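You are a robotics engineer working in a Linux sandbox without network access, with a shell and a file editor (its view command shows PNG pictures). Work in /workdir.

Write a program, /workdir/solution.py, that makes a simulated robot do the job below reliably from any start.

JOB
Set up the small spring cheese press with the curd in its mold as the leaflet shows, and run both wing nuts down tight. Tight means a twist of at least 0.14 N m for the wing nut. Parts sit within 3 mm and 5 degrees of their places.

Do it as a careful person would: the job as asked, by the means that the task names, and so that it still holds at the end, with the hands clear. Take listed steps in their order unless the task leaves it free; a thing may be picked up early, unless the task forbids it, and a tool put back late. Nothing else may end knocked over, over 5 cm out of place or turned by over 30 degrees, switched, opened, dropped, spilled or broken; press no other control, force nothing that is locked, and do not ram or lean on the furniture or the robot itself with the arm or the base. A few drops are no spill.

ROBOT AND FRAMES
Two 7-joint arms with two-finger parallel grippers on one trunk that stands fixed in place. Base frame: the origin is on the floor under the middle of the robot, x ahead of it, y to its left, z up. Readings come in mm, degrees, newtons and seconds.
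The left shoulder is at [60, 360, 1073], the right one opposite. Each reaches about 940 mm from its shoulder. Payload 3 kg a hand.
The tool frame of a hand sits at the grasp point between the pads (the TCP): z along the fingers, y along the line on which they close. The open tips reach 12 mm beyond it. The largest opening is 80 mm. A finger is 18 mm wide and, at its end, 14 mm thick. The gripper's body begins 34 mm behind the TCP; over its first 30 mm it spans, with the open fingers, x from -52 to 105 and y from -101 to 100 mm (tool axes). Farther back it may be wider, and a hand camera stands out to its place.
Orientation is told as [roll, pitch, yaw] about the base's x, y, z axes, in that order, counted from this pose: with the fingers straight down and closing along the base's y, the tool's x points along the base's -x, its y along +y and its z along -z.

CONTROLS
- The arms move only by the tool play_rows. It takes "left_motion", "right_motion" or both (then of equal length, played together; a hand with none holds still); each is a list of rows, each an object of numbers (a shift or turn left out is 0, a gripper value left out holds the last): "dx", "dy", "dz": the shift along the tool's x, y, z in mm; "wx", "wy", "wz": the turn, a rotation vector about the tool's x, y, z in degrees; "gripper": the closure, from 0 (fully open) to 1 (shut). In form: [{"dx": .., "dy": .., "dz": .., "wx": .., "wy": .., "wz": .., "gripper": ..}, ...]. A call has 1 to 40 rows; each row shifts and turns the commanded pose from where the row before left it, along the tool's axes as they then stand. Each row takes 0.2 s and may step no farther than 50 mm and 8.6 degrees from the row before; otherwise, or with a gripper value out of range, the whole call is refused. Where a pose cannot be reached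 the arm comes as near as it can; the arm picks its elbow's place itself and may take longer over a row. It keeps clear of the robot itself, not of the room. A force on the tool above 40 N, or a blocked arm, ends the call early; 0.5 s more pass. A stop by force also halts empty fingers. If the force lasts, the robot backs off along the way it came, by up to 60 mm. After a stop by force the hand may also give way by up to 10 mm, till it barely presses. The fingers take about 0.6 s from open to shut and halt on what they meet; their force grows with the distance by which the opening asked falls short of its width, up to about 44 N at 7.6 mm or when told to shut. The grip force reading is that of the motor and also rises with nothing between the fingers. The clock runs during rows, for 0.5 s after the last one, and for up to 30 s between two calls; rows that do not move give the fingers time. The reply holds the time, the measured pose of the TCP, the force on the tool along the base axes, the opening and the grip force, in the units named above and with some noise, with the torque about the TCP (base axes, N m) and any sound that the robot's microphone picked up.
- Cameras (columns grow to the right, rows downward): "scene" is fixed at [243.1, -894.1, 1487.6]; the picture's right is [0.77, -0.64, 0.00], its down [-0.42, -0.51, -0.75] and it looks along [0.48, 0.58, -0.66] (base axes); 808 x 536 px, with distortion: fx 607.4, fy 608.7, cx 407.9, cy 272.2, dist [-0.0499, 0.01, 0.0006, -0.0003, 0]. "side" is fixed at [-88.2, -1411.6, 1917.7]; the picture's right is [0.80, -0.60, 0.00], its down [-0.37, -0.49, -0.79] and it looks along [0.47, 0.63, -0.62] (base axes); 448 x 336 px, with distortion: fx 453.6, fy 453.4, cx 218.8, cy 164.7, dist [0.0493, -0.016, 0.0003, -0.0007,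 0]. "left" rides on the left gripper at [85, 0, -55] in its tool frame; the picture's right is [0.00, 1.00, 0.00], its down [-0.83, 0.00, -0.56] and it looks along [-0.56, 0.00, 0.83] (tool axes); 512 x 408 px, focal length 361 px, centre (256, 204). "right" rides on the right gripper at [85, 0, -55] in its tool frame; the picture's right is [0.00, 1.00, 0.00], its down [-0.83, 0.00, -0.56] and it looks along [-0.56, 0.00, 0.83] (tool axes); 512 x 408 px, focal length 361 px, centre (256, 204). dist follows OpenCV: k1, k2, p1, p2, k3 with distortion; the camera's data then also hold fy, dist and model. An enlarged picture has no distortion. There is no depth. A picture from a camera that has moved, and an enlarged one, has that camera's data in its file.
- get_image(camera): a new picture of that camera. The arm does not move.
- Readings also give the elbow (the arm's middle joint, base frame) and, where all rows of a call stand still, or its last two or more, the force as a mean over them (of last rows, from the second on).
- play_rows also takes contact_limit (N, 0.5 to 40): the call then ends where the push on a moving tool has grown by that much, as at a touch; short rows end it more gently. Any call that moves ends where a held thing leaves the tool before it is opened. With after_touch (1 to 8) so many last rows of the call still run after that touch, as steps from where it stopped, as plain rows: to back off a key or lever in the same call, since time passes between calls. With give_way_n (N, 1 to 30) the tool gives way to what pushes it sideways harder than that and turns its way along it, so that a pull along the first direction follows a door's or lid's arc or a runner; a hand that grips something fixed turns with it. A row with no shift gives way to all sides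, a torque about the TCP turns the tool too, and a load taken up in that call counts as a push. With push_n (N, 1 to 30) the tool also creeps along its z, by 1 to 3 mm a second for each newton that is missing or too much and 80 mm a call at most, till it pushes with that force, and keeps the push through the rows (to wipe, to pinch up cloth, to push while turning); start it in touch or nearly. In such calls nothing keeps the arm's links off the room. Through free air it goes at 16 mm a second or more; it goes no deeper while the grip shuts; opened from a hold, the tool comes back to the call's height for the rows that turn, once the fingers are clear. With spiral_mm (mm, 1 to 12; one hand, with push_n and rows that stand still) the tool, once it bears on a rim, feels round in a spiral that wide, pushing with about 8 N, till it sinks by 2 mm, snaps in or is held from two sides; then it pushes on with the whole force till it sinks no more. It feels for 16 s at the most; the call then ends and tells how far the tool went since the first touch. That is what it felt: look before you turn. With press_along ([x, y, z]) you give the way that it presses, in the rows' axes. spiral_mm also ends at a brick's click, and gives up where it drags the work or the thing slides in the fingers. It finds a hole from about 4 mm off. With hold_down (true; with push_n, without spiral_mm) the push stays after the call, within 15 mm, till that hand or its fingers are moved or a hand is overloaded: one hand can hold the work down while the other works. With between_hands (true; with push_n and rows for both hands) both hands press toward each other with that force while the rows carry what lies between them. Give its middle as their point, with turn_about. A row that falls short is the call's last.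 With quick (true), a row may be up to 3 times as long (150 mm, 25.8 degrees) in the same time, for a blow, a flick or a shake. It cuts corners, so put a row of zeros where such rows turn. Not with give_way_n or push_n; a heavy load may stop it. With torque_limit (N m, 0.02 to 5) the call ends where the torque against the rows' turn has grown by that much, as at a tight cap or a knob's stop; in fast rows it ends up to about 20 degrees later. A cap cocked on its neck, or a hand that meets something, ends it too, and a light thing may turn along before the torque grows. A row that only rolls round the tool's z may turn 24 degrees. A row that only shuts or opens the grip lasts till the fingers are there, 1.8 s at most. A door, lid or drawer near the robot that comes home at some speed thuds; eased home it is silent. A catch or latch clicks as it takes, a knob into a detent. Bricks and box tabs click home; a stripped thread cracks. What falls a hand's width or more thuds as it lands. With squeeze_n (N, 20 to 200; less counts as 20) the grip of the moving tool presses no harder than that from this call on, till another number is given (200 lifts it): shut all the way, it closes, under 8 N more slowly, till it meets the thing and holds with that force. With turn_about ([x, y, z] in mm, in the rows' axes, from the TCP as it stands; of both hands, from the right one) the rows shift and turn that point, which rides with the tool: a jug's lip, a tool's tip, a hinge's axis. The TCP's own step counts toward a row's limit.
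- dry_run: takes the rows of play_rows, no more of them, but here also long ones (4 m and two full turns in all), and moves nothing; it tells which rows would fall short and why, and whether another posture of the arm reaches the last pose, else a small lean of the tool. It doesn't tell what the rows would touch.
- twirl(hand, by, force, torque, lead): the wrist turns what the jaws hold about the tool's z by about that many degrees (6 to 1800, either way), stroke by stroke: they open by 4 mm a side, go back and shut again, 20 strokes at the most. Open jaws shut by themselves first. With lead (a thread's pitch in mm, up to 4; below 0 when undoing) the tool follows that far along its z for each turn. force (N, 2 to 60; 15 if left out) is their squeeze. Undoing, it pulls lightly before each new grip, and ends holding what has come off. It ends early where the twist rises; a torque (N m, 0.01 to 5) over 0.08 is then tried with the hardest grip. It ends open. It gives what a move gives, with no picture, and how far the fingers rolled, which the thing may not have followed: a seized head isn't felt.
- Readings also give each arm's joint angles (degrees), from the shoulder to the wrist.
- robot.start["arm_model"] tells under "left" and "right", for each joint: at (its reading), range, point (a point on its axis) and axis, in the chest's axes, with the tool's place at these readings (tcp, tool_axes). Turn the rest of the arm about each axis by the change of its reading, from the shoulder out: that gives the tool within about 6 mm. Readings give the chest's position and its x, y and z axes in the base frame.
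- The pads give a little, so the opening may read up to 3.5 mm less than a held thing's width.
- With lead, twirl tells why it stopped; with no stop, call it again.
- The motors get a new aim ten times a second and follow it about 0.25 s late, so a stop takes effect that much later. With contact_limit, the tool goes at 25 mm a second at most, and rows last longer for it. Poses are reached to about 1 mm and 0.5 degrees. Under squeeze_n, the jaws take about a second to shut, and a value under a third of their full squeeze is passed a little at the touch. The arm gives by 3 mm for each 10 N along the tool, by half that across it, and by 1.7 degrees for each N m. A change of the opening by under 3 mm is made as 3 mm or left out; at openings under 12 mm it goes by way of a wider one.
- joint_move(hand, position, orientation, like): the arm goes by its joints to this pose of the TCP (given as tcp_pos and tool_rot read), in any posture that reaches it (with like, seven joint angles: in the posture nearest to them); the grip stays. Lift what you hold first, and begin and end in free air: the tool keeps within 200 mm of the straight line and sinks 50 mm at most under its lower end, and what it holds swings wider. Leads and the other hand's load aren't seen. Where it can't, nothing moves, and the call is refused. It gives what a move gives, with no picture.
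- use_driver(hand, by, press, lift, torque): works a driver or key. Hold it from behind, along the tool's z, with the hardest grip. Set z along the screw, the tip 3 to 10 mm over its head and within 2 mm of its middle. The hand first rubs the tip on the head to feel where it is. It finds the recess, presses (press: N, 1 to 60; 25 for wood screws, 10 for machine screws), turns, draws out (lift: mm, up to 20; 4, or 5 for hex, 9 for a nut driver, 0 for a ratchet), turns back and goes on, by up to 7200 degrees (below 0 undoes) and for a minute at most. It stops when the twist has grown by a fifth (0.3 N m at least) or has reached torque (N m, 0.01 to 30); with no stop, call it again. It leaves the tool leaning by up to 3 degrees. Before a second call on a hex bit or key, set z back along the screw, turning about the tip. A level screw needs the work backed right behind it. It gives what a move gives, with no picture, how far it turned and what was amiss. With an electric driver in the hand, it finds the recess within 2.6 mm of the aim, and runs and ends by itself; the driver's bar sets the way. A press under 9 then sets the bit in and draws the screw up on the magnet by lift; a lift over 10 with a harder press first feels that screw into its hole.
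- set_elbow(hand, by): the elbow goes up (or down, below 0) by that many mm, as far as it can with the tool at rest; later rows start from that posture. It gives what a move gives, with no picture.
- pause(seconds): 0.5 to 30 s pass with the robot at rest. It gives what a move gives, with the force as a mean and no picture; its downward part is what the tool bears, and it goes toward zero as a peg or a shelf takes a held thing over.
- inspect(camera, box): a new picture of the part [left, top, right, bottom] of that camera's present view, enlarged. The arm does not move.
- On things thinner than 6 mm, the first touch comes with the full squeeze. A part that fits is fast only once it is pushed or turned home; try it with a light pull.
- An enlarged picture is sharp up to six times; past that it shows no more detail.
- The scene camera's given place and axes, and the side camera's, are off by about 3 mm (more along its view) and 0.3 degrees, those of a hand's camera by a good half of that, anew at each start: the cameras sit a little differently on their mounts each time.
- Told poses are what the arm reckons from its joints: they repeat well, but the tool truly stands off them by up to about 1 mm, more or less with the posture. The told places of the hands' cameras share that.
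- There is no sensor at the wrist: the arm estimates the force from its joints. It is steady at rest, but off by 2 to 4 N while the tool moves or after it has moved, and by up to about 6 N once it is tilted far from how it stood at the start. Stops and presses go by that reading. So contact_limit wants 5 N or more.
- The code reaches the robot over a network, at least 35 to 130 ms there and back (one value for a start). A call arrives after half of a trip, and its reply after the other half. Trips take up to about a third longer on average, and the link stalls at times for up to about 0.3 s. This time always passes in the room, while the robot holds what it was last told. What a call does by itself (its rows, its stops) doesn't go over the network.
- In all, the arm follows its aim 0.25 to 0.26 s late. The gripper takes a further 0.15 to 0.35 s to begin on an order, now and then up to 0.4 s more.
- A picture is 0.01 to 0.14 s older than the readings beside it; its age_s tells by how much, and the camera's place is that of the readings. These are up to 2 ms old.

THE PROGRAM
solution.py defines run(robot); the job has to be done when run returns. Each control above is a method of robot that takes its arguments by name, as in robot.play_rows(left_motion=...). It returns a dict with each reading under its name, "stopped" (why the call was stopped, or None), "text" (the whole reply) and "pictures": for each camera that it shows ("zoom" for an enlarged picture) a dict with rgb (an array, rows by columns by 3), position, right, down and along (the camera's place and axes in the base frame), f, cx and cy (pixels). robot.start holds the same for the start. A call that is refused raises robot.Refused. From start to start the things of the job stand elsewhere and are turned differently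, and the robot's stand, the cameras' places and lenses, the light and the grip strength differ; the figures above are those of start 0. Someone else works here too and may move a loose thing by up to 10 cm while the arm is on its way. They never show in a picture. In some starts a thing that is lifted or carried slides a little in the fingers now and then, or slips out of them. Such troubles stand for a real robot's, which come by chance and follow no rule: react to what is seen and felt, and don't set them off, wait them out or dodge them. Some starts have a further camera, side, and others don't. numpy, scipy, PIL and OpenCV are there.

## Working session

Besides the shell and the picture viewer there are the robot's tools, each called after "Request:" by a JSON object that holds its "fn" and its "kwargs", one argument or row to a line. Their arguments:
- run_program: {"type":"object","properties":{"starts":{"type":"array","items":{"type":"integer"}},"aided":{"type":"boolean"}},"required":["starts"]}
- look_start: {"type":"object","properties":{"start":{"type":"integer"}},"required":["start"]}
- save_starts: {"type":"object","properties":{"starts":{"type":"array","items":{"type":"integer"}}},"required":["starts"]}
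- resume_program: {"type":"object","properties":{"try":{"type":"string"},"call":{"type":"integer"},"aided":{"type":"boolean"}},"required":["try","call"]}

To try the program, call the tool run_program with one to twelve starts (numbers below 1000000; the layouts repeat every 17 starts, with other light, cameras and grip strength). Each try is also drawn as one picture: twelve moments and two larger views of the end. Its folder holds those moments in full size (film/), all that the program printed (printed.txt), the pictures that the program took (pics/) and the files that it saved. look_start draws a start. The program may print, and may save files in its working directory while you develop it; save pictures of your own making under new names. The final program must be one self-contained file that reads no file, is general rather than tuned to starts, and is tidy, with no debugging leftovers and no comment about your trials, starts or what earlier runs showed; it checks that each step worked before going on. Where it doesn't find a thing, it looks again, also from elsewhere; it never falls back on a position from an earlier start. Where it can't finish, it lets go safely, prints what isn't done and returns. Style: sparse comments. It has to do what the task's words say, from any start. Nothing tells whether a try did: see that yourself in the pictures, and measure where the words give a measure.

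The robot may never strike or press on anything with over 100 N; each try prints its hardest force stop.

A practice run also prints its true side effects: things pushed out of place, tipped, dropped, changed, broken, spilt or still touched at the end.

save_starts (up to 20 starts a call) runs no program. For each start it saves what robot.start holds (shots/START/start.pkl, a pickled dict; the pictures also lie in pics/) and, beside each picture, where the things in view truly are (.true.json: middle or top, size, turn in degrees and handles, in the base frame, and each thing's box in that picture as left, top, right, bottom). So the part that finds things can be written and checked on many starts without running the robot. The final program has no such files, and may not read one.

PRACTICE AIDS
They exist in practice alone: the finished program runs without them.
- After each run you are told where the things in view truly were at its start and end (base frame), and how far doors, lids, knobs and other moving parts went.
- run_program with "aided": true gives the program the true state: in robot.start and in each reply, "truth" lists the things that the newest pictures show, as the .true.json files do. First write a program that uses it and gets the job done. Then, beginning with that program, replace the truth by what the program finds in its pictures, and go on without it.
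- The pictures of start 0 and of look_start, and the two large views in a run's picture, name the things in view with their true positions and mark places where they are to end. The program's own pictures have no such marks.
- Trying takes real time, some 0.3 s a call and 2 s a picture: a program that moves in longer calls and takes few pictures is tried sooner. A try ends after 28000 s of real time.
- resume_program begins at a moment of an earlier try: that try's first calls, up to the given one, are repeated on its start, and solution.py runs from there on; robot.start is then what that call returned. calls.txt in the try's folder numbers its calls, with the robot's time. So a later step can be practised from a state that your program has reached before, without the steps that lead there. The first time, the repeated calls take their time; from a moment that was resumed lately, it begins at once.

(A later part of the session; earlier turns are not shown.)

```bash
cd /workdir && cat src/f_plan.py src/g_look.py
```

```text
# ---------------------------------------------------------------- planning

ALL_ROUND = tuple(range(0, 360, 15))

# The turns at which the jaws may close on each thing, and its holds: the point pinched, the width there, its depth on the pads.
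HOLDS = {'base': (ALL_ROUND, [((0, 0, ROD_TOP - 13), 8, 3)]),
         'dish': (ALL_ROUND, [((0, y, z), 2, 7) for z in (17, 20) for y in (-47, 47)]),
         'mold': (ALL_ROUND, [((0, 0, z), 58.5, 3) for z in (48, 32)]),
         'curd': (ALL_ROUND, [((0, 0, z), 49.5, 6) for z in (34, 22)]),
         'follower': (ALL_ROUND, [((0, 0, 26), 16, 6), ((0, 0, 7), 50.7, 6)]),
         'pusher': (ALL_ROUND, [((0, 0, z), 47, 3) for z in (20, 15)]),
         'bar': ((0, 180), [((x, 0, 7.5), 32, 5.5) for x in (0, -15, 15)]),
         'cup': (ALL_ROUND, [((0, 0, 6), 25, 7)]),
         'spring': (ALL_ROUND, [((0, 0, z), 16.6, 5) for z in (20, 14)]),
         'washer': (ALL_ROUND, [((0, 0, 1.25), 25, 8.5)]),
         'nut': ((90, 270), [((0, 0, 13), 38.5, 5)])}
# Things that lie may also be taken by their ends: the middle between these, the width there and the depth on the pads.
ENDS = {'mold': (30, 60, 0), 'curd': (21, 42, 0), 'pusher': (15, 30, 0), 'cup': (5.5, 11, 4), 'spring': (14, 28, 5), 'nut': (7.2, 14.4, 5)}
SHOVE, TRAIL = 45, 160

Grasp = collections.namedtuple('Grasp', 'cost arm tool width opening')
Release = collections.namedtuple('Release', 'cost tool fall final')
# Poses where a thing is to go, their costs, how far it may be let fall there, and from what height it comes down.
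Goal = collections.namedtuple('Goal', 'poses costs fall rise')


def spun(T, angles):
    return T @ np.array([pose(R=turn(UP, a)) for a in angles])


def plumb_strain(arm, points):
    return arm.strain(shifted(spun(pose(R=tool_axes(0)), (0, 120, 240)), points[..., None, :])).min(-1)


@functools.lru_cache(None)
def ways_to_hold(kind):
    """Tool poses in the frame of a thing, with the widths held and their costs."""
    spins, holds = HOLDS[kind]
    axis = pose([*RODS[0], 0]) if kind == 'base' else pose()
    holds = [(spun(axis, spins) @ pose(pinch), width, depth, 0.3 * rank) for rank, (pinch, width, depth) in enumerate(holds)]
    if kind in ENDS:
        middle, width, depth = ENDS[kind]
        holds.append((np.array([pose(middle * UP, turn([1, 0, 0], a)) for a in (-90, 90)]), width, depth, 1.5))
    skin, ways = SHAPES[kind].skin(3), []
    for (frames, width, depth, cost), pitch in itertools.product(holds, range(-180, 180, 4)):
        tools = frames @ pose(R=tool_axes(0, pitch)) @ pose([0, 0, -depth])
        points = apply(inverse(tools[0]), skin)
        if PALM.distance(points).min() > 3 and fingers(round(width + 14)).distance(points).min() > 1:
            ways.append((tools, width, cost))
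    return ways


def squared_up(thing):
    """A thing's pose, turned about its own axis so that level jaws are among the ways to hold it."""
    T, axis = thing.pose, thing.pose[:3, 2]
    if 10 < lean(T) < 170 and (thing.shape.round or 50 < lean(T) < 130):
        level = unit(np.cross(UP, axis))
        level *= 1 if level @ T[:3, 0] > 0 else -1
        if thing.shape.round or between(level, T[:3, 0]) < 30:
            return pose(T[:3, 3], np.c_[level, np.cross(axis, level), axis])
    return T


class Planner:
    """Chooses how to take a thing and where to let it go; doubt shuffles the choices after a failure."""

    def __init__(self, scene, arms, thing, goal, doubt=0.0):
        self.scene, self.arms, self.thing, self.goal, self.doubt = scene, arms, thing, goal, doubt
        self.terrain = scene.terrain(without=[thing])
        self.ends = [T[:3, 3] for T in (goal.poses[:1] if goal else [t.pose for t in scene.reserved[-1:]])]
        self.random = np.random.default_rng(int(100 * doubt))

    def jitter(self, costs):
        return costs + self.doubt * self.random.random(np.shape(costs))

    def looseness(self, tool, width):
        """The cost of catching the thing only with the rim of a pad."""
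        x, y, z = apply(inverse(tool) @ self.thing.pose, self.thing.shape.skin(2)).T
        inside = np.minimum(TIP - z, 9 - np.abs(x))
        purchase = min(inside[np.abs(side * y - width / 2) < 4].max(initial=0) for side in (-1, 1))
        return max(5 - purchase, 0) ** 2 if purchase > 2.5 else np.inf

    def grasps(self, arm):
        frame, found = squared_up(self.thing), []
        way = min(length(arm.tool[:3, 3] - self.thing.middle) / 400, 1.2)
        for tools, width, cost in ways_to_hold(self.thing.kind):
            tools = frame @ tools
            tools = tools[(slant(tools) < 55) & (np.abs(tools[:, 2, 1]) < 0.4)]
            costs = cost + arm.strain(tools) + (slant(tools) / 45) ** 2 + (tools[:, 2, 1] / 0.25) ** 2 + apart(tools, arm.tool) / 150 + way
            tools, costs = tools[np.isfinite(costs)], self.jitter(costs[np.isfinite(costs)])
            options = []
            for spare in (14, 7) if len(tools) else ():
                widths = [width, min(width + spare, FULLY_OPEN)]
                lift = np.maximum(0.3 - self.terrain.headroom(arm, tools, widths), 0)
                cramped = self.terrain.headroom(arm, tools, widths, 3) + lift < 0
                total = np.where(lift < 4.2, costs + 0.06 * lift ** 2 + cramped + (spare < 10), np.inf)
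                i = total.argmin()
                tool = raised(tools[i], lift[i])
                if np.isfinite(total[i]):
                    options.append(Grasp(total[i] + self.looseness(tool, width), arm, tool, *widths))
            found += sorted((g for g in options if np.isfinite(g.cost)), key=lambda g: g.cost)[:1]
        return found

    def release(self, arm, load, width, goal, final):
        """The best of a goal's poses for a thing that sits in the hand as load does."""
        tools = goal.poses @ inverse(load)
        costs = goal.costs + np.maximum(arm.strain(tools), arm.strain(raised(tools, goal.rise))) + (slant(tools) / 40) ** 2
        if final and self.thing.kind == 'nut':
            turned = shifted(pose(R=turn(UP, 180)) @ shifted(tools, -self.ends[0]), self.ends[0])
            costs = costs + arm.strain(turned) + np.abs(arm.posture(tools)[2] - 100) / 30 + np.where(slant(tools) > 10, np.inf, slant(tools) / 6)
        costs = np.where(slant(tools) < 66, self.jitter(costs), np.inf)
        order = np.argsort(costs)[:np.isfinite(costs).sum()]
        best = Release(np.inf, None, 0, final)
        for chunk in np.array_split(order[:1500], 1 + min(len(order), 1500) // 100):
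            if not len(chunk) or costs[chunk[0]] > best.cost:
                break
            widths = [width, min(width + 8, FULLY_OPEN)]
            fall = np.maximum(0.8 - self.terrain.headroom(arm, tools[chunk], widths), 0)
            cramped = self.terrain.headroom(arm, tools[chunk], widths, 3) + fall < 0
            total = np.where(fall <= goal.fall, costs[chunk] + fall / goal.fall + 0.5 * cramped, np.inf)
            i = total.argmin()
            if total[i] < best.cost:
                best = Release(total[i], tools[chunk[i]], fall[i], final)
        return best

    def spots(self):
        """Flat, free places on the table and the boards, with their costs."""
        terrain, size = self.scene.terrain([self.thing], self.scene.reserved), self.thing.shape.radius
        rows, columns = self.scene.top.shape
        points = np.stack(np.meshgrid(np.arange(0, columns, 12), np.arange(0, rows, 12), [0.0]), -1).reshape(-1, 3)
        points[:, :2] += self.scene.origin
        points[:, 2] = terrain.height(points)
        lowest = terrain.height(points[:, None] + ring(min(size + 8, 40), 0, count=12)[0]).min(1)
        room, inland = (int(size + 14), 55) if size < 45 else (int(size + 5), 0.8 * size)
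        good = (self.scene.inland(points) > inland) & (terrain.height(points, room) < lowest + 1.5)
        points = points[good & (points[:, 2] < self.scene.table + BOARD + 2)]
        costs = (sum(np.linalg.norm(points - p, axis=1) for p in [self.thing.middle] + self.ends) / 400
                 + 3 * np.maximum(1 - self.scene.inland(points) / 110, 0)
                 + (terrain.height(points, 70) > points[:, 2] + 20) + (terrain.height(points, 110) > points[:, 2] + 90))
        costs += np.min([self.onward(points, yaw, 0) for yaw in (0, 180)], axis=0).clip(0, 3)
        order = np.argsort(self.jitter(costs))[:120]
        return points[order], costs[order]

    def onward(self, points, yaw, tilt, terrain=None, last=True):
        """The cost of gripping again at these points; the last grip must be made by an arm that reaches the goal."""
        tools = shifted(pose(R=tool_axes(yaw, tilt)), points + 20 * UP)
        width = min(2 * self.thing.shape.radius + 10, 64)
        costs = []
        for arm in self.arms:
            onward = sum(plumb_strain(arm, end) for end in self.ends) if last else 0
            blocked = terrain.headroom(arm, tools, [width]) < 0 if terrain else False
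            costs.append(np.where(blocked, np.inf, arm.strain(tools) + onward))
        return np.min(costs, axis=0)

    @functools.lru_cache(None)
    def next_grips(self, rest):
        """For each turn and spot, the cost of the next grip on a thing left upright or lying."""
        terrain, free = self.scene.terrain([self.thing], self.scene.reserved), self.thing.shape.round and not rest
        ways = ((0, 46, 0), (180, -30, 0)) if rest else ((0, 0, 0), (0, 28, 1.5)) if free else ((0, 0, 0), (180, 0, 0))
        costs = np.min([[self.onward(self.spots[0], yaw + flip, tilt, terrain, not rest) + toll for yaw in ALL_ROUND]
                        for flip, tilt, toll in ways], axis=0)
        return np.broadcast_to(np.sort(costs, axis=0)[1], costs.shape) if free else costs

    def rests(self, load, rest):
        """Poses for setting a held thing down, upright or lying, to take it afresh."""
        shape = self.thing.shape
        turned = {tilt: pose(R=tool_axes(0, tilt)) @ load for tilt in range(-32, 52, 4)}
        misses = {tilt: np.hypot(lean(T) - rest, 0 if shape.round else 0.4 * (between(T[:3, 0], UP) - 90)) for tilt, T in turned.items()}
        allowed = 25 if rest else STEADY[self.thing.kind]
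        tilts = sorted((t for t in misses if misses[t] < allowed), key=lambda t: (misses[t] / 12) ** 2 + (t / 45) ** 2)[:4]
        poses, costs = [np.zeros((0, 4, 4))], [np.zeros(0)]
        for tilt, yaw in itertools.product(tilts, ALL_ROUND):
            R = tool_axes(yaw, tilt) @ load[:3, :3]
            origin = np.r_[-(R @ shape.middle)[:2], 0.3 - (shape.corners @ R.T)[:, 2].min()]
            poses.append(shifted(pose(origin, R), self.spots[0]))
            next_yaw = bearing(R[:, 2]) if rest else yaw
            costs.append(self.spots[1] + self.next_grips(rest)[round(next_yaw / 15) % 24] + 1.5 * (misses[tilt] / allowed) ** 2)
        return Goal(np.concatenate(poses), np.concatenate(costs), 2.0, 50)

    def stages(self):
        """Straight to the goal, else stood up on the way, else laid down the better way round."""
        if self.goal:
            yield 0, lambda load: self.goal
        if self.thing.kind != 'base':
            yield 5, lambda load: self.rests(load, 0)
        if self.thing.kind in ENDS and lean(self.thing.pose) > 45:
            yield 11, lambda load: self.rests(load, 90)

    def onward_from(self, grasps, loads):
        best = np.inf, None, None
        for (toll, goal), (grasp, load) in itertools.product(self.stages(), list(zip(grasps, loads))):
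            if toll + grasp.cost < best[0]:
                release = self.release(grasp.arm, load, grasp.width, goal(load), toll == 0)
                if toll + grasp.cost + release.cost < best[0]:
                    best = toll + grasp.cost + release.cost, grasp, release
        return best[1:]

    def grasp(self):
        grasps = sorted((g for arm in self.arms for g in self.grasps(arm)), key=lambda g: g.cost)
        return self.onward_from(grasps, [inverse(g.tool) @ self.thing.pose for g in grasps])[0]

    def let_go(self, arm):
        return self.onward_from([Grasp(0, arm, arm.tool, arm.width, 0)], [arm.load])[1]

    def shove(self):
        """The arm and the ends of a level push with shut fingers that brings the thing into the open."""
        middle, skin = self.thing.middle, apply(self.thing.pose, self.thing.shape.skin(2))
        skin[:, 2] = np.maximum(skin[:, 2], self.terrain.height(skin[skin[:, 2].argmin()]))
        best = np.inf, None
        for way in ALL_ROUND:
            along, across = ((skin - middle) @ heading(way + a) for a in (0, 90))
            end = middle + SHOVE * heading(way)
            if self.scene.inland(end) < 30 or min(self.terrain.gap(skin + d * heading(way), 0) for d in range(10, SHOVE + 10, 5)) < -3:
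                continue
            crowded = np.mean([self.terrain.height(end, int(self.thing.shape.radius) + m) > skin[:, 2].min() + 5 for m in range(0, 30, 5)])
            crowded += max(1 - self.scene.inland(end) / 70, 0)
            line = middle + np.outer(np.linspace(along.min() - 14, along[np.abs(across) < 14].min() - 9 + SHOVE, 12), heading(way))
            for arm, flip, tilt in itertools.product(self.arms, (0, 180), (0, 20)):
                tools = shifted(pose(R=tool_axes(way + flip, tilt)), line)
                tools = raised(tools, 1.5 - self.terrain.headroom(arm, tools, [0]).min())
                bite = skin[np.abs(across) < 10, 2].max() - tools[0, 2, 3] + TIP
                cost = self.jitter(arm.strain(tools).max() + 4 * crowded + 6 / bite + tilt / 20) if bite > 1.5 else np.inf
                if cost < best[0]:
                    best = cost, (arm, tools[0], tools[-1], end)
        return best[1]


def in_the_way(scene, arms, path):
    """The small things that the base would run into, or that would lie too close to its rods to be taken."""
    for thing in scene.things:
        gaps = [base.distance(apply(thing.pose, thing.shape.corners)).min() for base in path]
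        if thing.shape.radius < 30 and min(gaps) < 150:
            planner = Planner(scene, arms, thing, None)
            planner.terrain = scene.terrain([scene.base, thing], path[-1:])
            cramped = gaps[-1] < 150 and (min((g.cost for arm in arms for g in planner.grasps(arm)), default=9) > 4.5
                                          or (thing.kind == 'nut' and lean(thing.pose) > 20))
            if min(gaps) < 20 or cramped:
                yield thing


def site_costs(scene, arms, poses):
    """How hard it is for the arms to work from straight above on the base in each pose."""
    points = apply_all(poses, np.array([(*RODS[0], ROD_TOP), (*RODS[1], ROD_TOP), (0, 0, 60)]))
    strains = np.array([plumb_strain(arm, points) for arm in arms])
    beyond = np.linalg.norm(points[None, ..., :2] - np.array([arm.shoulder[:2] for arm in arms])[:, None, None], axis=-1) / 100
    strains = np.where(np.isfinite(strains), strains, beyond)
    return 2 * strains.sum(-1).min(0) + np.minimum(strains[..., :2].min(-1), 2).sum(0) + np.minimum(strains[..., 2], 1).sum(0)


def best_haul(scene, arms, doubt):
    """The poses through which to draw the base by its first rod, like a cart, if that brings it to a better place."""
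    base, small = scene.base, [t for t in scene.things if t.shape.radius < 30]
    here = site_costs(scene, arms, base.pose[None])[0]
    if here < 2.5:
        return None
    terrain, cluttered = scene.terrain([base] + small), scene.terrain([base])
    xs, ys = (np.arange(0, n, 10) + o for n, o in zip(scene.top.shape[::-1], scene.origin))
    targets = np.stack(np.meshgrid(xs, ys, [scene.table]), -1).reshape(-1, 3)
    outline, share, paths = base.shape.solids[0].skin(20), np.linspace(0, 1, 9), []
    for start in spun(base.pose, (0, 180)):
        rod, front = apply(start, [*RODS[0], 0]), bearing(-start[:3, 0])
        for way in targets[scene.inland(targets) > 50] - rod:
            off = np.radians(wrap(bearing(way) - front))
            if abs(off) < 1.7 and 15 < length(way) < 400:
                yaws = off - 2 * np.arctan(np.tan(off / 2) * np.exp(-length(way) * share / TRAIL))
                moves = np.tile(pose(rod), (len(share), 1, 1))
                moves[:, :3, :3] = Rotation.from_rotvec(np.outer(yaws, UP)).as_matrix()
                paths.append(shifted(moves @ pose(-rod) @ start, np.outer(share, way)))
    paths = np.array(paths).reshape(-1, len(share), 4, 4)
    swept, sites = apply_all(paths[:, 1:], outline), site_costs(scene, arms, paths[:, -1])
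    useful = (sites < here - 1) & (terrain.height(swept, 3).max((1, 2)) < scene.table + 3) & (scene.inland(swept[:, -1]).min(1) > 22)
    paths, swept = paths[useful], swept[useful]
    costs = (sites[useful] + np.linalg.norm((paths[:, -1] - paths[:, 0])[:, :3, 3], axis=1) / 400
             + sum((terrain.height(swept[:, 2:], margin).max(2) > scene.table + 3).mean(1) for margin in (10, 20, 35))
             + 1.5 * (cluttered.height(swept, 25) > terrain.height(swept, 25) + 1).any((1, 2))
             + np.maximum(1 - scene.inland(swept[:, -1]).min(1) / 50, 0) + doubt * np.random.default_rng(0).random(len(paths)))
    return paths[costs.argmin()] if len(paths) else None


# ---------------------------------------------------------------- moving and looking

PARKING = {'left': (450, 450, 1080), 'right': (450, -450, 1080)}
SURVEY = {'left': (-30, 110, 250), 'right': (-170, -320, -470, -620)}
SURVEY_ROWS, SURVEY_HEIGHT = (670, 850), 1100
SURE, SEEN = 0.33, 0.25


class Lost(Trouble):
    """A thing is not where it was."""

    def __init__(self, thing):
        super().__init__(f'the {thing.kind} is not where it was')
        self.thing = thing


class Looker:
    """Moves the two hands over the table, one at a time, and keeps track of the things on it."""

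    def __init__(self, robot):
        self.robot, self.scene = robot, None
        self.arms = [Arm(robot, side) for side in ('left', 'right')]

    def park(self, arm):
        if length(arm.aim[:3, 3] - PARKING[arm.side]) > 10:
            self.go(arm, pose(PARKING[arm.side], tool_axes(0)))

    def travel(self, arm, goal):
        for other in self.arms:
            if other is not arm:
                self.park(other)
        self.go(arm, goal)

    def headroom(self, arm, tools, margin):
        terrain = self.scene.terrain(without=[arm.held])
        room = terrain.headroom(arm, tools, [arm.width], margin)
        if arm.held:
            room = np.minimum(room, terrain.gap(apply_all(tools @ arm.load, arm.held.shape.skin(8)), margin + 2))
        return room

    def over(self, arm, goals):
        """A way through the goals that rises over whatever stands between them."""
        if not self.scene:
            return goals
        line = np.array(arm.track(goals, 12, 5))
        room = self.headroom(arm, line, 10)
        if room.min() > 12:
            return goals
        level = (line[:, 2, 3] - room).max() + 18
        return [raised(T, max(level - T[2, 3], 0)) for T in [arm.aim] + goals] + goals[-1:]

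    def go(self, arm, goal):
        easy = pose(np.r_[arm.shoulder[:2] + 620 * unit((goal[:3, 3] - arm.shoulder)[:2]), goal[2, 3] + 60], tool_axes(twist(goal)))
        for goals in ([goal], [easy, goal], [pose(PARKING[arm.side], tool_axes(0)), goal]):
            way = self.over(arm, goals)
            if np.isfinite(arm.strain(np.array(arm.track(way, 40, 15)[3:-1] or way))).all() and arm.reaches(way):
                break
        else:
            way = self.over(arm, [goal])
            if not arm.reaches(way):
                arm.raise_elbow()
                raise Trouble('the arm finds no way there')
        arm.move(*way)
        arm.raise_elbow()

    def survey(self, near=None, shift=(0, 0)):
        """Plumb views of the whole table, or of the part near a point."""
        views = []
        for arm in self.arms:
            ys, (front, back) = SURVEY[arm.side], SURVEY_ROWS
            eyes = np.array([(front, y, SURVEY_HEIGHT) for y in ys] + [(back, y, SURVEY_HEIGHT) for y in ys[::-1]]) + np.r_[shift, 0]
            marks = []
            for eye in (e for e in eyes if near is None or length((e - near)[:2]) < 230):
                tools = np.array([pose(eye - R @ CAMERA[:3, 3], R) for R in (tool_axes(yaw, PLUMB_TILT) for yaw in ALL_ROUND)])
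                self.travel(arm, tools[(3 * arm.strain(tools) + np.abs(arm.posture(tools)[2] - arm.posture(arm.tool)[2]) / 180).argmin()])
                if not self.scene and len(marks) < 6:
                    marks += [arm.view(apply(arm.tool, [9, side * 48, 2]), 20) for side in (-1, 1)]
                views.append((arm, arm.view(), arm.mount))
            if marks:
                arm.calibrate(marks)
        for arm, view, mount in views:
            view.shift(view.camera[:3, :3] @ CAMERA[:3, :3].T @ (arm.mount - mount))
        return Mosaic([view for _, view, _ in views])

    def vantages(self, arm, thing, turns, covers):
        """The cost and the two tool poses, alike in their turn, that show a thing best from either side."""
        spots = np.array([(u * d, v * d, d) for d in np.add((100, 135, 185, 255), 1.2 * thing.shape.radius)
                          for u in (-0.36, -0.2, 0, 0.2, 0.36) for v in (-0.3, -0.1, 0.1)])
        tools = np.array([shifted(pose(thing.middle, R), -apply(CAMERA, spots) @ R.T) for R in turns])
        costs = arm.strain(tools) + spots[:, 2] / 130 + np.abs(spots[:, 1] / spots[:, 2] + 0.1)
        ok = np.isfinite(costs)
        costs[ok] += np.where(self.headroom(arm, tools[ok], 8) < 10, np.inf, 0)
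        aside = np.outer((1, -1), 3 * spots[:, 0] / spots[:, 2])
        turning = apart(tools[:, 0], arm.tool) / 150
        best = np.inf, []
        for i in np.argsort((costs[:, None] + aside).min(-1).sum(-1) + turning)[:3]:
            for j in np.flatnonzero(np.isfinite(costs[i])):
                sight = arm.sight(tools[i, j], covers)
                whole = thing.shape.edges(apply(inverse(thing.pose), sight.eye))[0]
                costs[i, j] += 5 * (1 - len(sight.outline(thing.shape, thing.pose)[0]) / len(whole)) ** 1.5
            total = (costs[i] + aside).min(-1).sum() + turning[i]
            if total < best[0]:
                best = total, sorted(tools[i, (costs[i] + aside).argmin(-1)], key=lambda T: length((T - arm.tool)[:3, 3]))
        return best

    def picture(self, arm, thing):
        return arm.view(thing.middle, 1.15 * thing.shape.radius + 12, self.scene.covers(thing.middle, [thing, arm.held]))

    def examine(self, thing, arm=None, axes=None):
        """Two close pictures of a thing, by the given arm and with its tool's axes as given if that can be."""
        covers = self.scene.covers(thing.middle, [thing] + [a.held for a in self.arms])
        cost, tools = self.vantages(arm, thing, [axes], covers) if arm else (np.inf, [])
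        if cost > 8:
            turns = [tool_axes(yaw, tilt) for yaw in ALL_ROUND[::2] for tilt in (15, PLUMB_TILT)]
            for other in [arm] if arm else self.arms:
                found = self.vantages(other, thing, turns, covers)
                extra = 2 + length((thing.middle - other.tool[:3, 3])[:2]) / 300
                if found[0] + extra < cost:
                    cost, tools, arm = found[0] + extra, found[1], other
        if not tools:
            raise Trouble(f'no hand can look at the {thing.kind}')
        views = []
        for tool in tools:
            self.travel(arm, tool)
            views.append(self.picture(arm, thing))
        return views

    def recognise(self, thing, views):
        """Finds in close pictures how a loose thing rests."""
        kind, middle = thing.kind, thing.middle
        guesses = [thing.pose]
        if kind == 'base':
            rod = apply(thing.pose, [*RODS[0], 0])
            guesses = [rotated(self.scene.on_table(thing.pose), turn(UP, yaw), rod) for yaw in (0, -6, 6, -12, 12)]
        starts = [shifted(T, (x, y, 0)) for T in guesses for x, y in itertools.product((0, -7, 7), repeat=2)]
        if kind in LEANS:
            point = colour_middle(kind, middle, views) if kind in COLOURS else middle
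            starts += resting_poses(kind, point, np.unique(self.scene.floors(point, 0.6 * thing.shape.radius)))
        T, score = identify(kind, starts, views)
        if score < SEEN:
            raise Lost(thing)
        if kind == 'base':
            self.scene.move_press(T @ inverse(thing.pose))
        thing.pose = T

    def take_stock(self, mosaic, kind):
        """Adds the things of a kind that show in a survey, and tells whether all are known now."""
        missing = STOCK[kind] - len(self.scene.all(kind))
        for T, score in self.scene.candidates(kind, mosaic, missing + 3):
            thing = Thing(kind, T)
            if missing and not any(t.claims(kind, thing.middle) for t in self.scene.things):
                self.scene.things.append(thing)
                try:
                    if score < SURE or kind in ('nut', 'spring'):
                        self.recognise(thing, self.examine(thing))
                    missing -= 1
                except Trouble:
                    self.scene.things.remove(thing)
        return not missing

    def search(self, kind, near=None):
        for where in ([{'near': near}] if near is not None else []) + [{}, {'shift': (-60, 70)}, {'shift': (25, -70)}]:
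            if self.take_stock(self.survey(**where), kind):
                return
        raise Trouble(f'no {kind} is to be found')

    def look_round(self):
        mosaic = self.survey()
        self.scene = Scene(mosaic)
        for kind in STOCK:
            self.take_stock(mosaic, kind)
            if kind == 'mold board' and self.scene.things:
                self.scene.table = float(np.mean([t.pose[2, 3] for t in self.scene.things]))
```

```bash
cd /workdir && cat src/h_work.py src/i_job.py
```

```text
# ---------------------------------------------------------------- handling the parts

# What leads each part into place; the heights over the table of its foot there and where it is first led;
# how far it may be let fall, and how far off centre and aslant it may look once it is seated.
Seat = collections.namedtuple('Seat', 'guide foot mouth fall play lean')
SEATS = {'dish': Seat('rods', RECESS, SLAB, 1.5, 2.8, 1.6), 'mold': Seat('dish', 20, 27, 2, 3, 3), 'curd': Seat('mold', 20, 80, 38, 4.5, 6),
         'follower': Seat('mold', 62, 80, 6, 3.5, 4.5), 'pusher': Seat('follower', 74, 94, 6, 3.5, 4.5),
         'bar': Seat('rods', 104, ROD_TOP, 8, 3, 3), 'cup': Seat('rod', 118, ROD_TOP, 25, 3, 6),
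         'spring': Seat('rod', 120, ROD_TOP, 6, 4, 8), 'washer': Seat('rod', 148, ROD_TOP, 5, 3, 8),
         'nut': Seat('rod', ROD_TOP - 2, ROD_TOP, 1, 3, 6)}
# The curd is only nipped to this width; the small parts are squeezed with this force.
CURD_GRIP, LIGHT_SQUEEZE, FULL_SQUEEZE = 45.0, 20, 200
TRIES = 9


class Handler(Looker):
    """Picks things up and puts them down."""

    def carrier(self):
        return next((arm for arm in self.arms if arm.held), None)

    def feel(self, arm):
        """Finds how the held thing sits between the pads."""
        thing = arm.held
        if arm.width < max(arm.held_width - 5, 1):
            raise Trouble(f'the {thing.kind} has left the hand')
        near = apply(arm.load, thing.shape.middle) if thing.shape.radius < 45 else np.array([0, 0, 10.0])
        view = arm.view(apply(arm.tool, near), min(1.15 * thing.shape.radius + 8, 70), past_load=False)
        axes, T = arm.tool[:3, :3], arm.tool @ arm.load
        starts = [shifted(rotated(T, turn(axes[:, 1], pitch), arm.tool[:3, 3]), axes @ (x, 0, z))
                  for pitch, x, z in itertools.product((0, -15, 15), (0, -4, 4), (0, -4, 4, 9))]
        fits = [Fit(thing.shape, start, [view], (2, 0.4, 2, 3, 6, 3), axes=axes) for start in starts]
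        stayed = fits[0].refine(1.0, 0.6, 0.4, 0.25)
        slid = best_fit(fits[1:], (2.0, 1.2, 0.7, 0.4, 0.25))
        fit = slid if slid.gain > 1.15 * stayed.gain + 0.2 else stayed
        self.fit = fit, stayed, slid, view
        if fit.score < SEEN:
            raise Trouble(f'the {thing.kind} does not show in the hand')
        arm.load = inverse(arm.tool) @ fit.pose

    def shove(self, thing, doubt):
        push = Planner(self.scene, self.arms, thing, None, doubt).shove()
        if not push:
            raise Trouble(f'no hand can take the {thing.kind} where it lies')
        arm, start, stop, end = push
        self.travel(arm, raised(start, 45))
        arm.grip(0)
        arm.settle(raised(start, 20))
        if arm.lower(start[2, 3]):
            arm.follow(arm.track([shifted(arm.aim, (stop - start)[:3, 3])], 4), contact_limit=10)
            thing.pose = shifted(thing.pose, end - thing.middle)
        arm.move(raised(shifted(arm.aim, 3 * unit((start - stop)[:3, 3])), 45))
        arm.grip(FULLY_OPEN)

    def size_up(self, thing, goal, doubt):
        """Looks at a thing from where the hand will come, until the way to take it is settled."""
        grasp = Planner(self.scene, self.arms, thing, goal(), doubt).grasp()
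        for looks in range(6):
            views = self.examine(thing, grasp.arm, grasp.tool[:3, :3]) if grasp else self.examine(thing)
            self.recognise(thing, views)
            before, grasp = grasp, Planner(self.scene, self.arms, thing, goal(), doubt).grasp()
            if not grasp:
                self.shove(thing, doubt)
            elif before and grasp.arm is before.arm and (looks or apart(grasp.tool, before.tool) < 20):
                return grasp, views
        raise Trouble(f'no hand can take the {thing.kind} where it lies')

    def take(self, thing, goal, doubt):
        grasp, views = self.size_up(thing, goal, doubt)
        arm, seen = grasp.arm, thing.pose
        clear = np.clip(apply(seen, thing.shape.corners)[:, 2].max() - grasp.tool[2, 3] + 20, 12, 45)
        self.travel(arm, raised(grasp.tool, clear + 25))
        if thing.kind != 'base':
            self.confirm(thing, views + [self.picture(arm, thing)])
        tool = shifted(grasp.tool, thing.middle - apply(seen, thing.shape.middle))
        arm.grip(grasp.opening)
        arm.settle(raised(tool, clear))
        if not arm.lower(tool[2, 3]) and arm.tool[2, 3] > tool[2, 3] + 2.5:
            raise Trouble(f'the fingers met something on the way to the {thing.kind}')
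        nip = grasp.width + CURD_GRIP - 49.5 if thing.kind == 'curd' else 0
        arm.grip(nip, squeeze_n=LIGHT_SQUEEZE if thing.shape.radius < 25 else FULL_SQUEEZE)
        if not nip and not -min(4.5, grasp.width / 2) < arm.width - grasp.width < 2.5:
            arm.grip(grasp.opening)
            raise Trouble(f'the jaws did not close on the {thing.kind} as they should')
        arm.held, arm.load, arm.held_width = thing, inverse(arm.tool) @ thing.pose, arm.width
        arm.load[1, 3] -= (inverse(arm.tool) @ tool)[1, 3]
        return arm

    def pick_up(self, thing, goal, doubt):
        arm = self.take(thing, goal, doubt)
        arm.move(raised(arm.aim, 25))
        self.feel(arm)

    def confirm(self, thing, views):
        """Refines a pose with a last picture that must still show the thing there."""
        fit = Fit(thing.shape, thing.pose, views, (3, 3, 3, 4, 4, 4)).refine(0.7, 0.4, 0.25)
        if Fit(thing.shape, fit.pose, views[-1:], (1, 1, 0.5, 1, 1, 1)).refine(0.4, 0.25).score < 0.5 * fit.score:
            raise Lost(thing)
        thing.pose = fit.pose

    def line_up(self, arm, goal, doubt):
        """Holds a thing just over the place where it is to be let go."""
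        for _ in range(3):
            release = Planner(self.scene, self.arms, arm.held, goal, doubt).let_go(arm)
            if not release:
                raise Trouble(f'there is no way to put the {arm.held.kind} down')
            place, rise = release.tool @ arm.load, goal.rise if release.final else 20
            self.travel(arm, raised(release.tool, rise))
            self.feel(arm)
            tool = place @ inverse(arm.load)
            if apart(tool, release.tool) < 4 and length((tool - release.tool)[:3, 3]) < 3:
                arm.settle(raised(tool, rise - 8))
                return release._replace(tool=tool)
        raise Trouble(f'the {arm.held.kind} keeps sliding in the fingers')

    def let_go(self, arm, rest=None):
        thing = arm.held
        thing.pose = arm.tool @ arm.load if rest is None else rest
        arm.held = None
        arm.grip(min(arm.width + 9, FULLY_OPEN))
        arm.move(raised(arm.aim, np.clip(apply(thing.pose, thing.shape.corners)[:, 2].max() - arm.tool[2, 3] + 30, 25, 70)))
        arm.grip(FULLY_OPEN)
        return thing

    def find_guide(self, arm, guide, axes):
        """Looks at the part that leads the next one, and moves what is known of the press to match."""
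        views = self.examine(guide, arm, axes)
        starts = [shifted(guide.pose, (x, y, 0)) for x, y in itertools.product((0, -5, 5), repeat=2)]
        fit = best_fit([Fit(guide.shape, T, views, (4, 4, 1.5, 0.5, 0.5, 2)) for T in starts], (2.0, 1.2, 0.7, 0.4, 0.25))
        self.fit = fit, views
        if fit.score < SEEN:
            raise Lost(self.scene.base)
        return (fit.pose - guide.pose)[:3, 3]

    def find_seat(self, arm, kind, rod, axes):
        scene, guide = self.scene, SEATS[kind].guide
        if guide == 'rods':
            tips = np.array([scene.rod(i).pose[:3, 3] for i in (0, 1)])
            found = tips + [self.find_guide(arm, scene.rod(i), axes) for i in (0, 1)]
            if abs(length(found[1] - found[0]) - length(tips[1] - tips[0])) > 2:
                raise Lost(scene.base)
            turned = turn(UP, bearing(found[1] - found[0]) - bearing(tips[1] - tips[0]))
            scene.move_press(shifted(rotated(pose(), turned, tips.mean(0)), (found - tips).mean(0)))
        else:
            scene.move_press(pose(self.find_guide(arm, scene.rod(rod) if guide == 'rod' else scene.all(guide)[0], axes)))

    def seat(self, kind, rod):
        """The pose in which a part belongs on the press as it stands now."""
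        base, seat = self.scene.base.pose, SEATS[kind]
        if seat.guide in STOCK:
            over = self.scene.all(seat.guide)[0].pose[:2, 3]
        else:
            over = (base if rod is None else self.scene.rod(rod).pose)[:2, 3]
        return pose(np.r_[over, base[2, 3] + seat.foot], turn(UP, bearing(base[:3, 0])))

    def seat_goal(self, kind, rod):
        seat = SEATS[kind]
        poses = spun(self.seat(kind, rod), (0, 180) if kind == 'bar' else ALL_ROUND)
        return Goal(poses, np.zeros(len(poses)), seat.fall, seat.mouth - seat.foot + 12)

    def is_seated(self, thing, rod):
        miss = apply(thing.pose, thing.shape.height * UP) - apply(self.seat(thing.kind, rod), thing.shape.height * UP)
        return length(miss[:2]) < SEATS[thing.kind].play and abs(miss[2]) < 3 and lean(thing.pose) < SEATS[thing.kind].lean

    def check_seat(self, thing, rod, arm):
        views = self.examine(thing, arm, arm.aim[:3, :3])
        starts = [shifted(thing.pose, by) for by in itertools.product((0, -1.7, 1.7), repeat=3)]
        thing.pose, score = identify(thing.kind, starts, views, 0.7)
        shaded = thing.kind == 'curd'
        if score < (SURE / 2 if shaded else SURE) or not self.is_seated(thing, rod):
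            self.recognise(thing, views)
        if not self.is_seated(thing, rod):
            raise Trouble(f'the {thing.kind} does not sit right')
        thing.placed = True

    def insert(self, arm, release, rod):
        kind = arm.held.kind
        seat, bottom = SEATS[kind], release.tool[2, 3] + release.fall
        for level in sorted({max(release.tool[2, 3] + seat.mouth - seat.foot - 4, bottom), bottom}, reverse=True):
            if not arm.lower(level, 8 if level > bottom else 4) and arm.tool[2, 3] > bottom + 2.5:
                raise Trouble(f'the {kind} does not go in')
        self.check_seat(self.let_go(arm, release.tool @ arm.load), rod, arm)

    def set_down(self, arm, release):
        arm.lower(release.tool[2, 3] + release.fall)
        thing = self.let_go(arm)
        self.recognise(thing, self.examine(thing, arm, arm.aim[:3, :3]))

    def recover(self, trouble, search):
        print(f'trying again: {trouble}')
        for arm in self.arms:
            arm.rest(1.0)
            if arm.held:
                try:
                    self.feel(arm)
                except Trouble:
                    lost = arm.held
                    lost.pose = arm.tool @ arm.load
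                    lost.pose[2, 3] = self.scene.floors(lost.middle, 0)[0]
                    arm.held, trouble = None, Lost(lost)
            if self.headroom(arm, arm.aim, 5) < 15:
                arm.move(raised(arm.aim, 20 - self.headroom(arm, arm.aim, 0).clip(-70, 0)))
            if not arm.held:
                arm.grip(FULLY_OPEN)
        if search and isinstance(trouble, Lost):
            self.find_again(trouble.thing)

    def find_again(self, thing):
        was = thing.pose
        self.scene.things.remove(thing)
        self.search(thing.kind, thing.middle)
        if thing.kind == 'base':
            found = self.scene.base.pose
            found = min(spun(found, (0, 180)), key=lambda T: apart(T, was))
            self.scene.base.pose = was
            self.scene.move_press(found @ inverse(was))

    def persist(self, step, search=True):
        """Repeats a step, told how many tries have failed, until it reports that it is done."""
        failures, trouble = 0, None
        while failures < TRIES:
            try:
                if trouble:
                    self.recover(trouble, search)
                trouble = None
                if step(0.6 * failures):
                    return
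                failures += 0.25
            except Trouble as error:
                failures, trouble = failures + 1, error
        raise trouble or Trouble('there is no headway')


# ---------------------------------------------------------------- the job

# The thread, how far a nut runs down it, the twists (N m) for running down and for the last nip, and the jaws' gap as a spanner.
PITCH, NUT_TRAVEL, SNUG, TIGHT, SPANNER = 1.25, 7.0, 0.2, 0.25, 23.0


class Assembler(Handler):
    def install(self, kind, rod=None):
        def step(doubt):
            if self.scene.count_placed(kind) > (rod or 0):
                return True
            if not self.carrier():
                if len(self.scene.all(kind)) < STOCK[kind] and not self.scene.loose(kind):
                    self.search(kind)
                side = 0 if rod is None else np.sign(self.scene.rod(rod).pose[1, 3] - self.scene.rod(1 - rod).pose[1, 3])
                thing = max(self.scene.loose(kind), key=lambda t: side * t.pose[1, 3])
                self.pick_up(thing, lambda: self.seat_goal(kind, rod), doubt)
            arm = self.carrier()
            release = Planner(self.scene, self.arms, arm.held, self.seat_goal(kind, rod), doubt).let_go(arm)
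            if release and release.final:
                self.find_seat(arm, kind, rod, release.tool[:3, :3])
            release = self.line_up(arm, self.seat_goal(kind, rod), doubt)
            if not release.final:
                return self.set_down(arm, release)
            (self.start_nut if kind == 'nut' else self.insert)(arm, release, rod)
            return True
        self.persist(step)

    def start_nut(self, arm, release, rod):
        arm.lower(release.tool[2, 3], 8, 5)
        axis = (arm.aim @ arm.load)[:3, 3]
        poses = [rotated(arm.aim, turn(UP, -angle), axis) for angle in range(0, 201, 8)]
        arm.held.placed = True
        arm.follow(poses, push_n=5, press_along=[float(v) for v in -arm.aim[2, :3]])
        self.read_nut(self.let_go(arm), rod, arm)

    def read_nut(self, nut, rod, arm):
        """Finds how a nut is turned on its rod, and tells how far it has yet to go down."""
        views, tip = self.examine(nut, arm, arm.aim[:3, :3]), self.scene.rod(rod).pose[:3, 3]
        starts = [pose(tip - depth * UP, turn(UP, yaw)) for depth in (0.5, 3.5, 6.5) for yaw in range(0, 180, 12)]
        nut.pose, score = identify('nut', starts, views, 1.2)
        nut.placed = score > SEEN and length((nut.middle - tip)[:2]) < 6
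        if not nut.placed:
            raise Lost(nut)
        return nut.pose[2, 3] - tip[2] + NUT_TRAVEL

    def straddle(self, arm, nut, across, opening):
        """Lowers the open jaws plumb round a nut, turned by so much from the line of its wings."""
        tools = np.array([pose(np.r_[nut.middle[:2], nut.pose[2, 3] + 17], tool_axes(bearing(nut.pose[:3, 0]) + across + flip))
                          for flip in (0, 180)])
        tool = tools[np.abs(arm.posture(tools)[2] - 40).argmin()]
        self.travel(arm, raised(tool, 35))
        arm.grip(opening)
        arm.settle(raised(tool, 22))
        if not arm.lower(tool[2, 3]) and arm.tool[2, 3] > tool[2, 3] + 3:
            raise Trouble('the fingers met the wings of the nut')

    def run_down(self, arm, nut, gap):
        """Spins a nut down by the tips of its wings, and tells whether it came to a stop."""
        self.straddle(arm, nut, 90, 56)
        by = np.clip(180 * round(2 * gap / PITCH + 3), 360, 1800)
        arm.call('twirl', hand=arm.side, by=float(by), force=15, torque=SNUG, lead=PITCH)
        arm.aim, stopped = arm.tool, bool(arm.stopped)
        arm.grip(FULLY_OPEN)
        arm.move(raised(arm.aim, 30))
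        return stopped

    def nip(self, arm, nut, rod):
        """Bears on the wings with the edges of the pads till the twist is reached or the whole press turns with the nut."""
        self.straddle(arm, nut, -20, SPANNER)
        start = arm.tool

        def twist_on(degrees, step, **options):
            ran = arm.play([{'wz': step}] * round(degrees / step), **options)
            arm.aim = arm.tool
            return ran
        reached = not twist_on(36, 2, torque_limit=TIGHT) and 'torque' in arm.stopped and apart(start, arm.tool) > 15
        if reached:
            twist_on(4, 2)
        twist_on(-20, -10)
        arm.grip(SPANNER + 12)
        arm.move(raised(arm.aim, 30))
        return abs(self.follow_press(rod)) > 1.5 or reached

    def follow_press(self, rod):
        """Tells by how much the press has turned about a rod."""
        bar, tip = self.scene.all('bar')[0], self.scene.rod(rod).pose[:3, 3]
        starts = [rotated(bar.pose, turn(UP, angle), tip) for angle in range(2, -20, -2)]
        T, score = identify('bar', starts, self.examine(bar), 2.0)
        if score < SEEN:
            raise Lost(self.scene.base)
        move = T @ inverse(bar.pose)
        turned = bearing(move[:3, 0])
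        self.scene.move_press(shifted(rotated(pose(), turn(UP, turned), bar.middle), (apply(move, bar.middle) - bar.middle) * (1 - UP)))
        return turned

    def tighten(self, rod):
        nips_left = 0

        def step(doubt):
            nonlocal nips_left
            tip = self.scene.rod(rod).pose[:3, 3]
            nut = next((t for t in self.scene.all('nut') if t.placed and length(t.middle - tip) < 40), None)
            if not nut:
                return self.install('nut', rod)
            arm = min(self.arms, key=lambda a: plumb_strain(a, tip) + length(a.tool[:3, 3] - tip) / 1000)
            gap = self.read_nut(nut, rod, arm)
            if nips_left and gap < 3:
                nips_left -= 1
                return self.nip(arm, nut, rod)
            nips_left = 6 * self.run_down(arm, nut, gap)
        self.persist(step)

    def haul(self, path, doubt):
        base = self.scene.base
        base.pose = path[0]
        arm = self.take(base, lambda: Goal(path[-1:], np.zeros(1), 1.0, 0), doubt)
        try:
            tools = list(path @ inverse(path[0]) @ arm.aim)
            if length((base.pose - path[0])[:3, 3]) > 10 or not arm.reaches(tools):
                raise Trouble('the base cannot be drawn that way')
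            arm.move(*[raised(T, 2.5) for T in tools], tools[-1])
        finally:
            self.let_go(arm)
        self.recognise(base, self.examine(base))

    def bring_base(self):
        """Draws the base to where the arms reach all of it, clearing the way first."""
        scene = self.scene

        def step(doubt):
            if not self.carrier():
                path = best_haul(scene, self.arms, doubt)
                scene.reserved = [] if path is None else [Thing('base', T) for T in path]
                if path is None:
                    return True
                thing = next(in_the_way(scene, self.arms, scene.reserved), None)
                if not thing:
                    return self.haul(path, doubt)
                self.pick_up(thing, lambda: None, doubt)
            self.set_down(self.carrier(), self.line_up(self.carrier(), None, doubt))
        self.persist(step)

    def withdraw(self):
        """Puts down whatever is still held and takes both hands away."""
        def put_down(doubt):
            if self.carrier():
                self.set_down(self.carrier(), self.line_up(self.carrier(), None, doubt))
            return True

        def leave(doubt):
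            for arm in self.arms:
                if arm.held:
                    arm.lower(self.scene.table + TIP)
                    self.let_go(arm)
                self.park(arm)
            return True
        for step in (put_down, leave):
            try:
                self.persist(step, search=False)
            except Trouble as trouble:
                print(f'could not clear the hands: {trouble}')


def run(robot):
    worker = Assembler(robot)
    steps = [('find the parts', worker.look_round), ('draw the base within reach', worker.bring_base)]
    for kind in SEATS:
        rods = (0, 1) if STOCK[kind] == 2 else (None,)
        steps += [(f'put on a {kind}', functools.partial(worker.install, kind, rod)) for rod in rods]
    steps += [(f'tighten wing nut {rod + 1}', functools.partial(worker.tighten, rod)) for rod in (0, 1)]
    try:
        while steps:
            steps[0][1]()
            steps.pop(0)
    except Trouble as trouble:
        print(f'stopped, because {trouble}; not done: ' + ', '.join(name for name, _ in steps))
    else:
        print('the press is set up and both wing nuts are tight')
    worker.withdraw()
```

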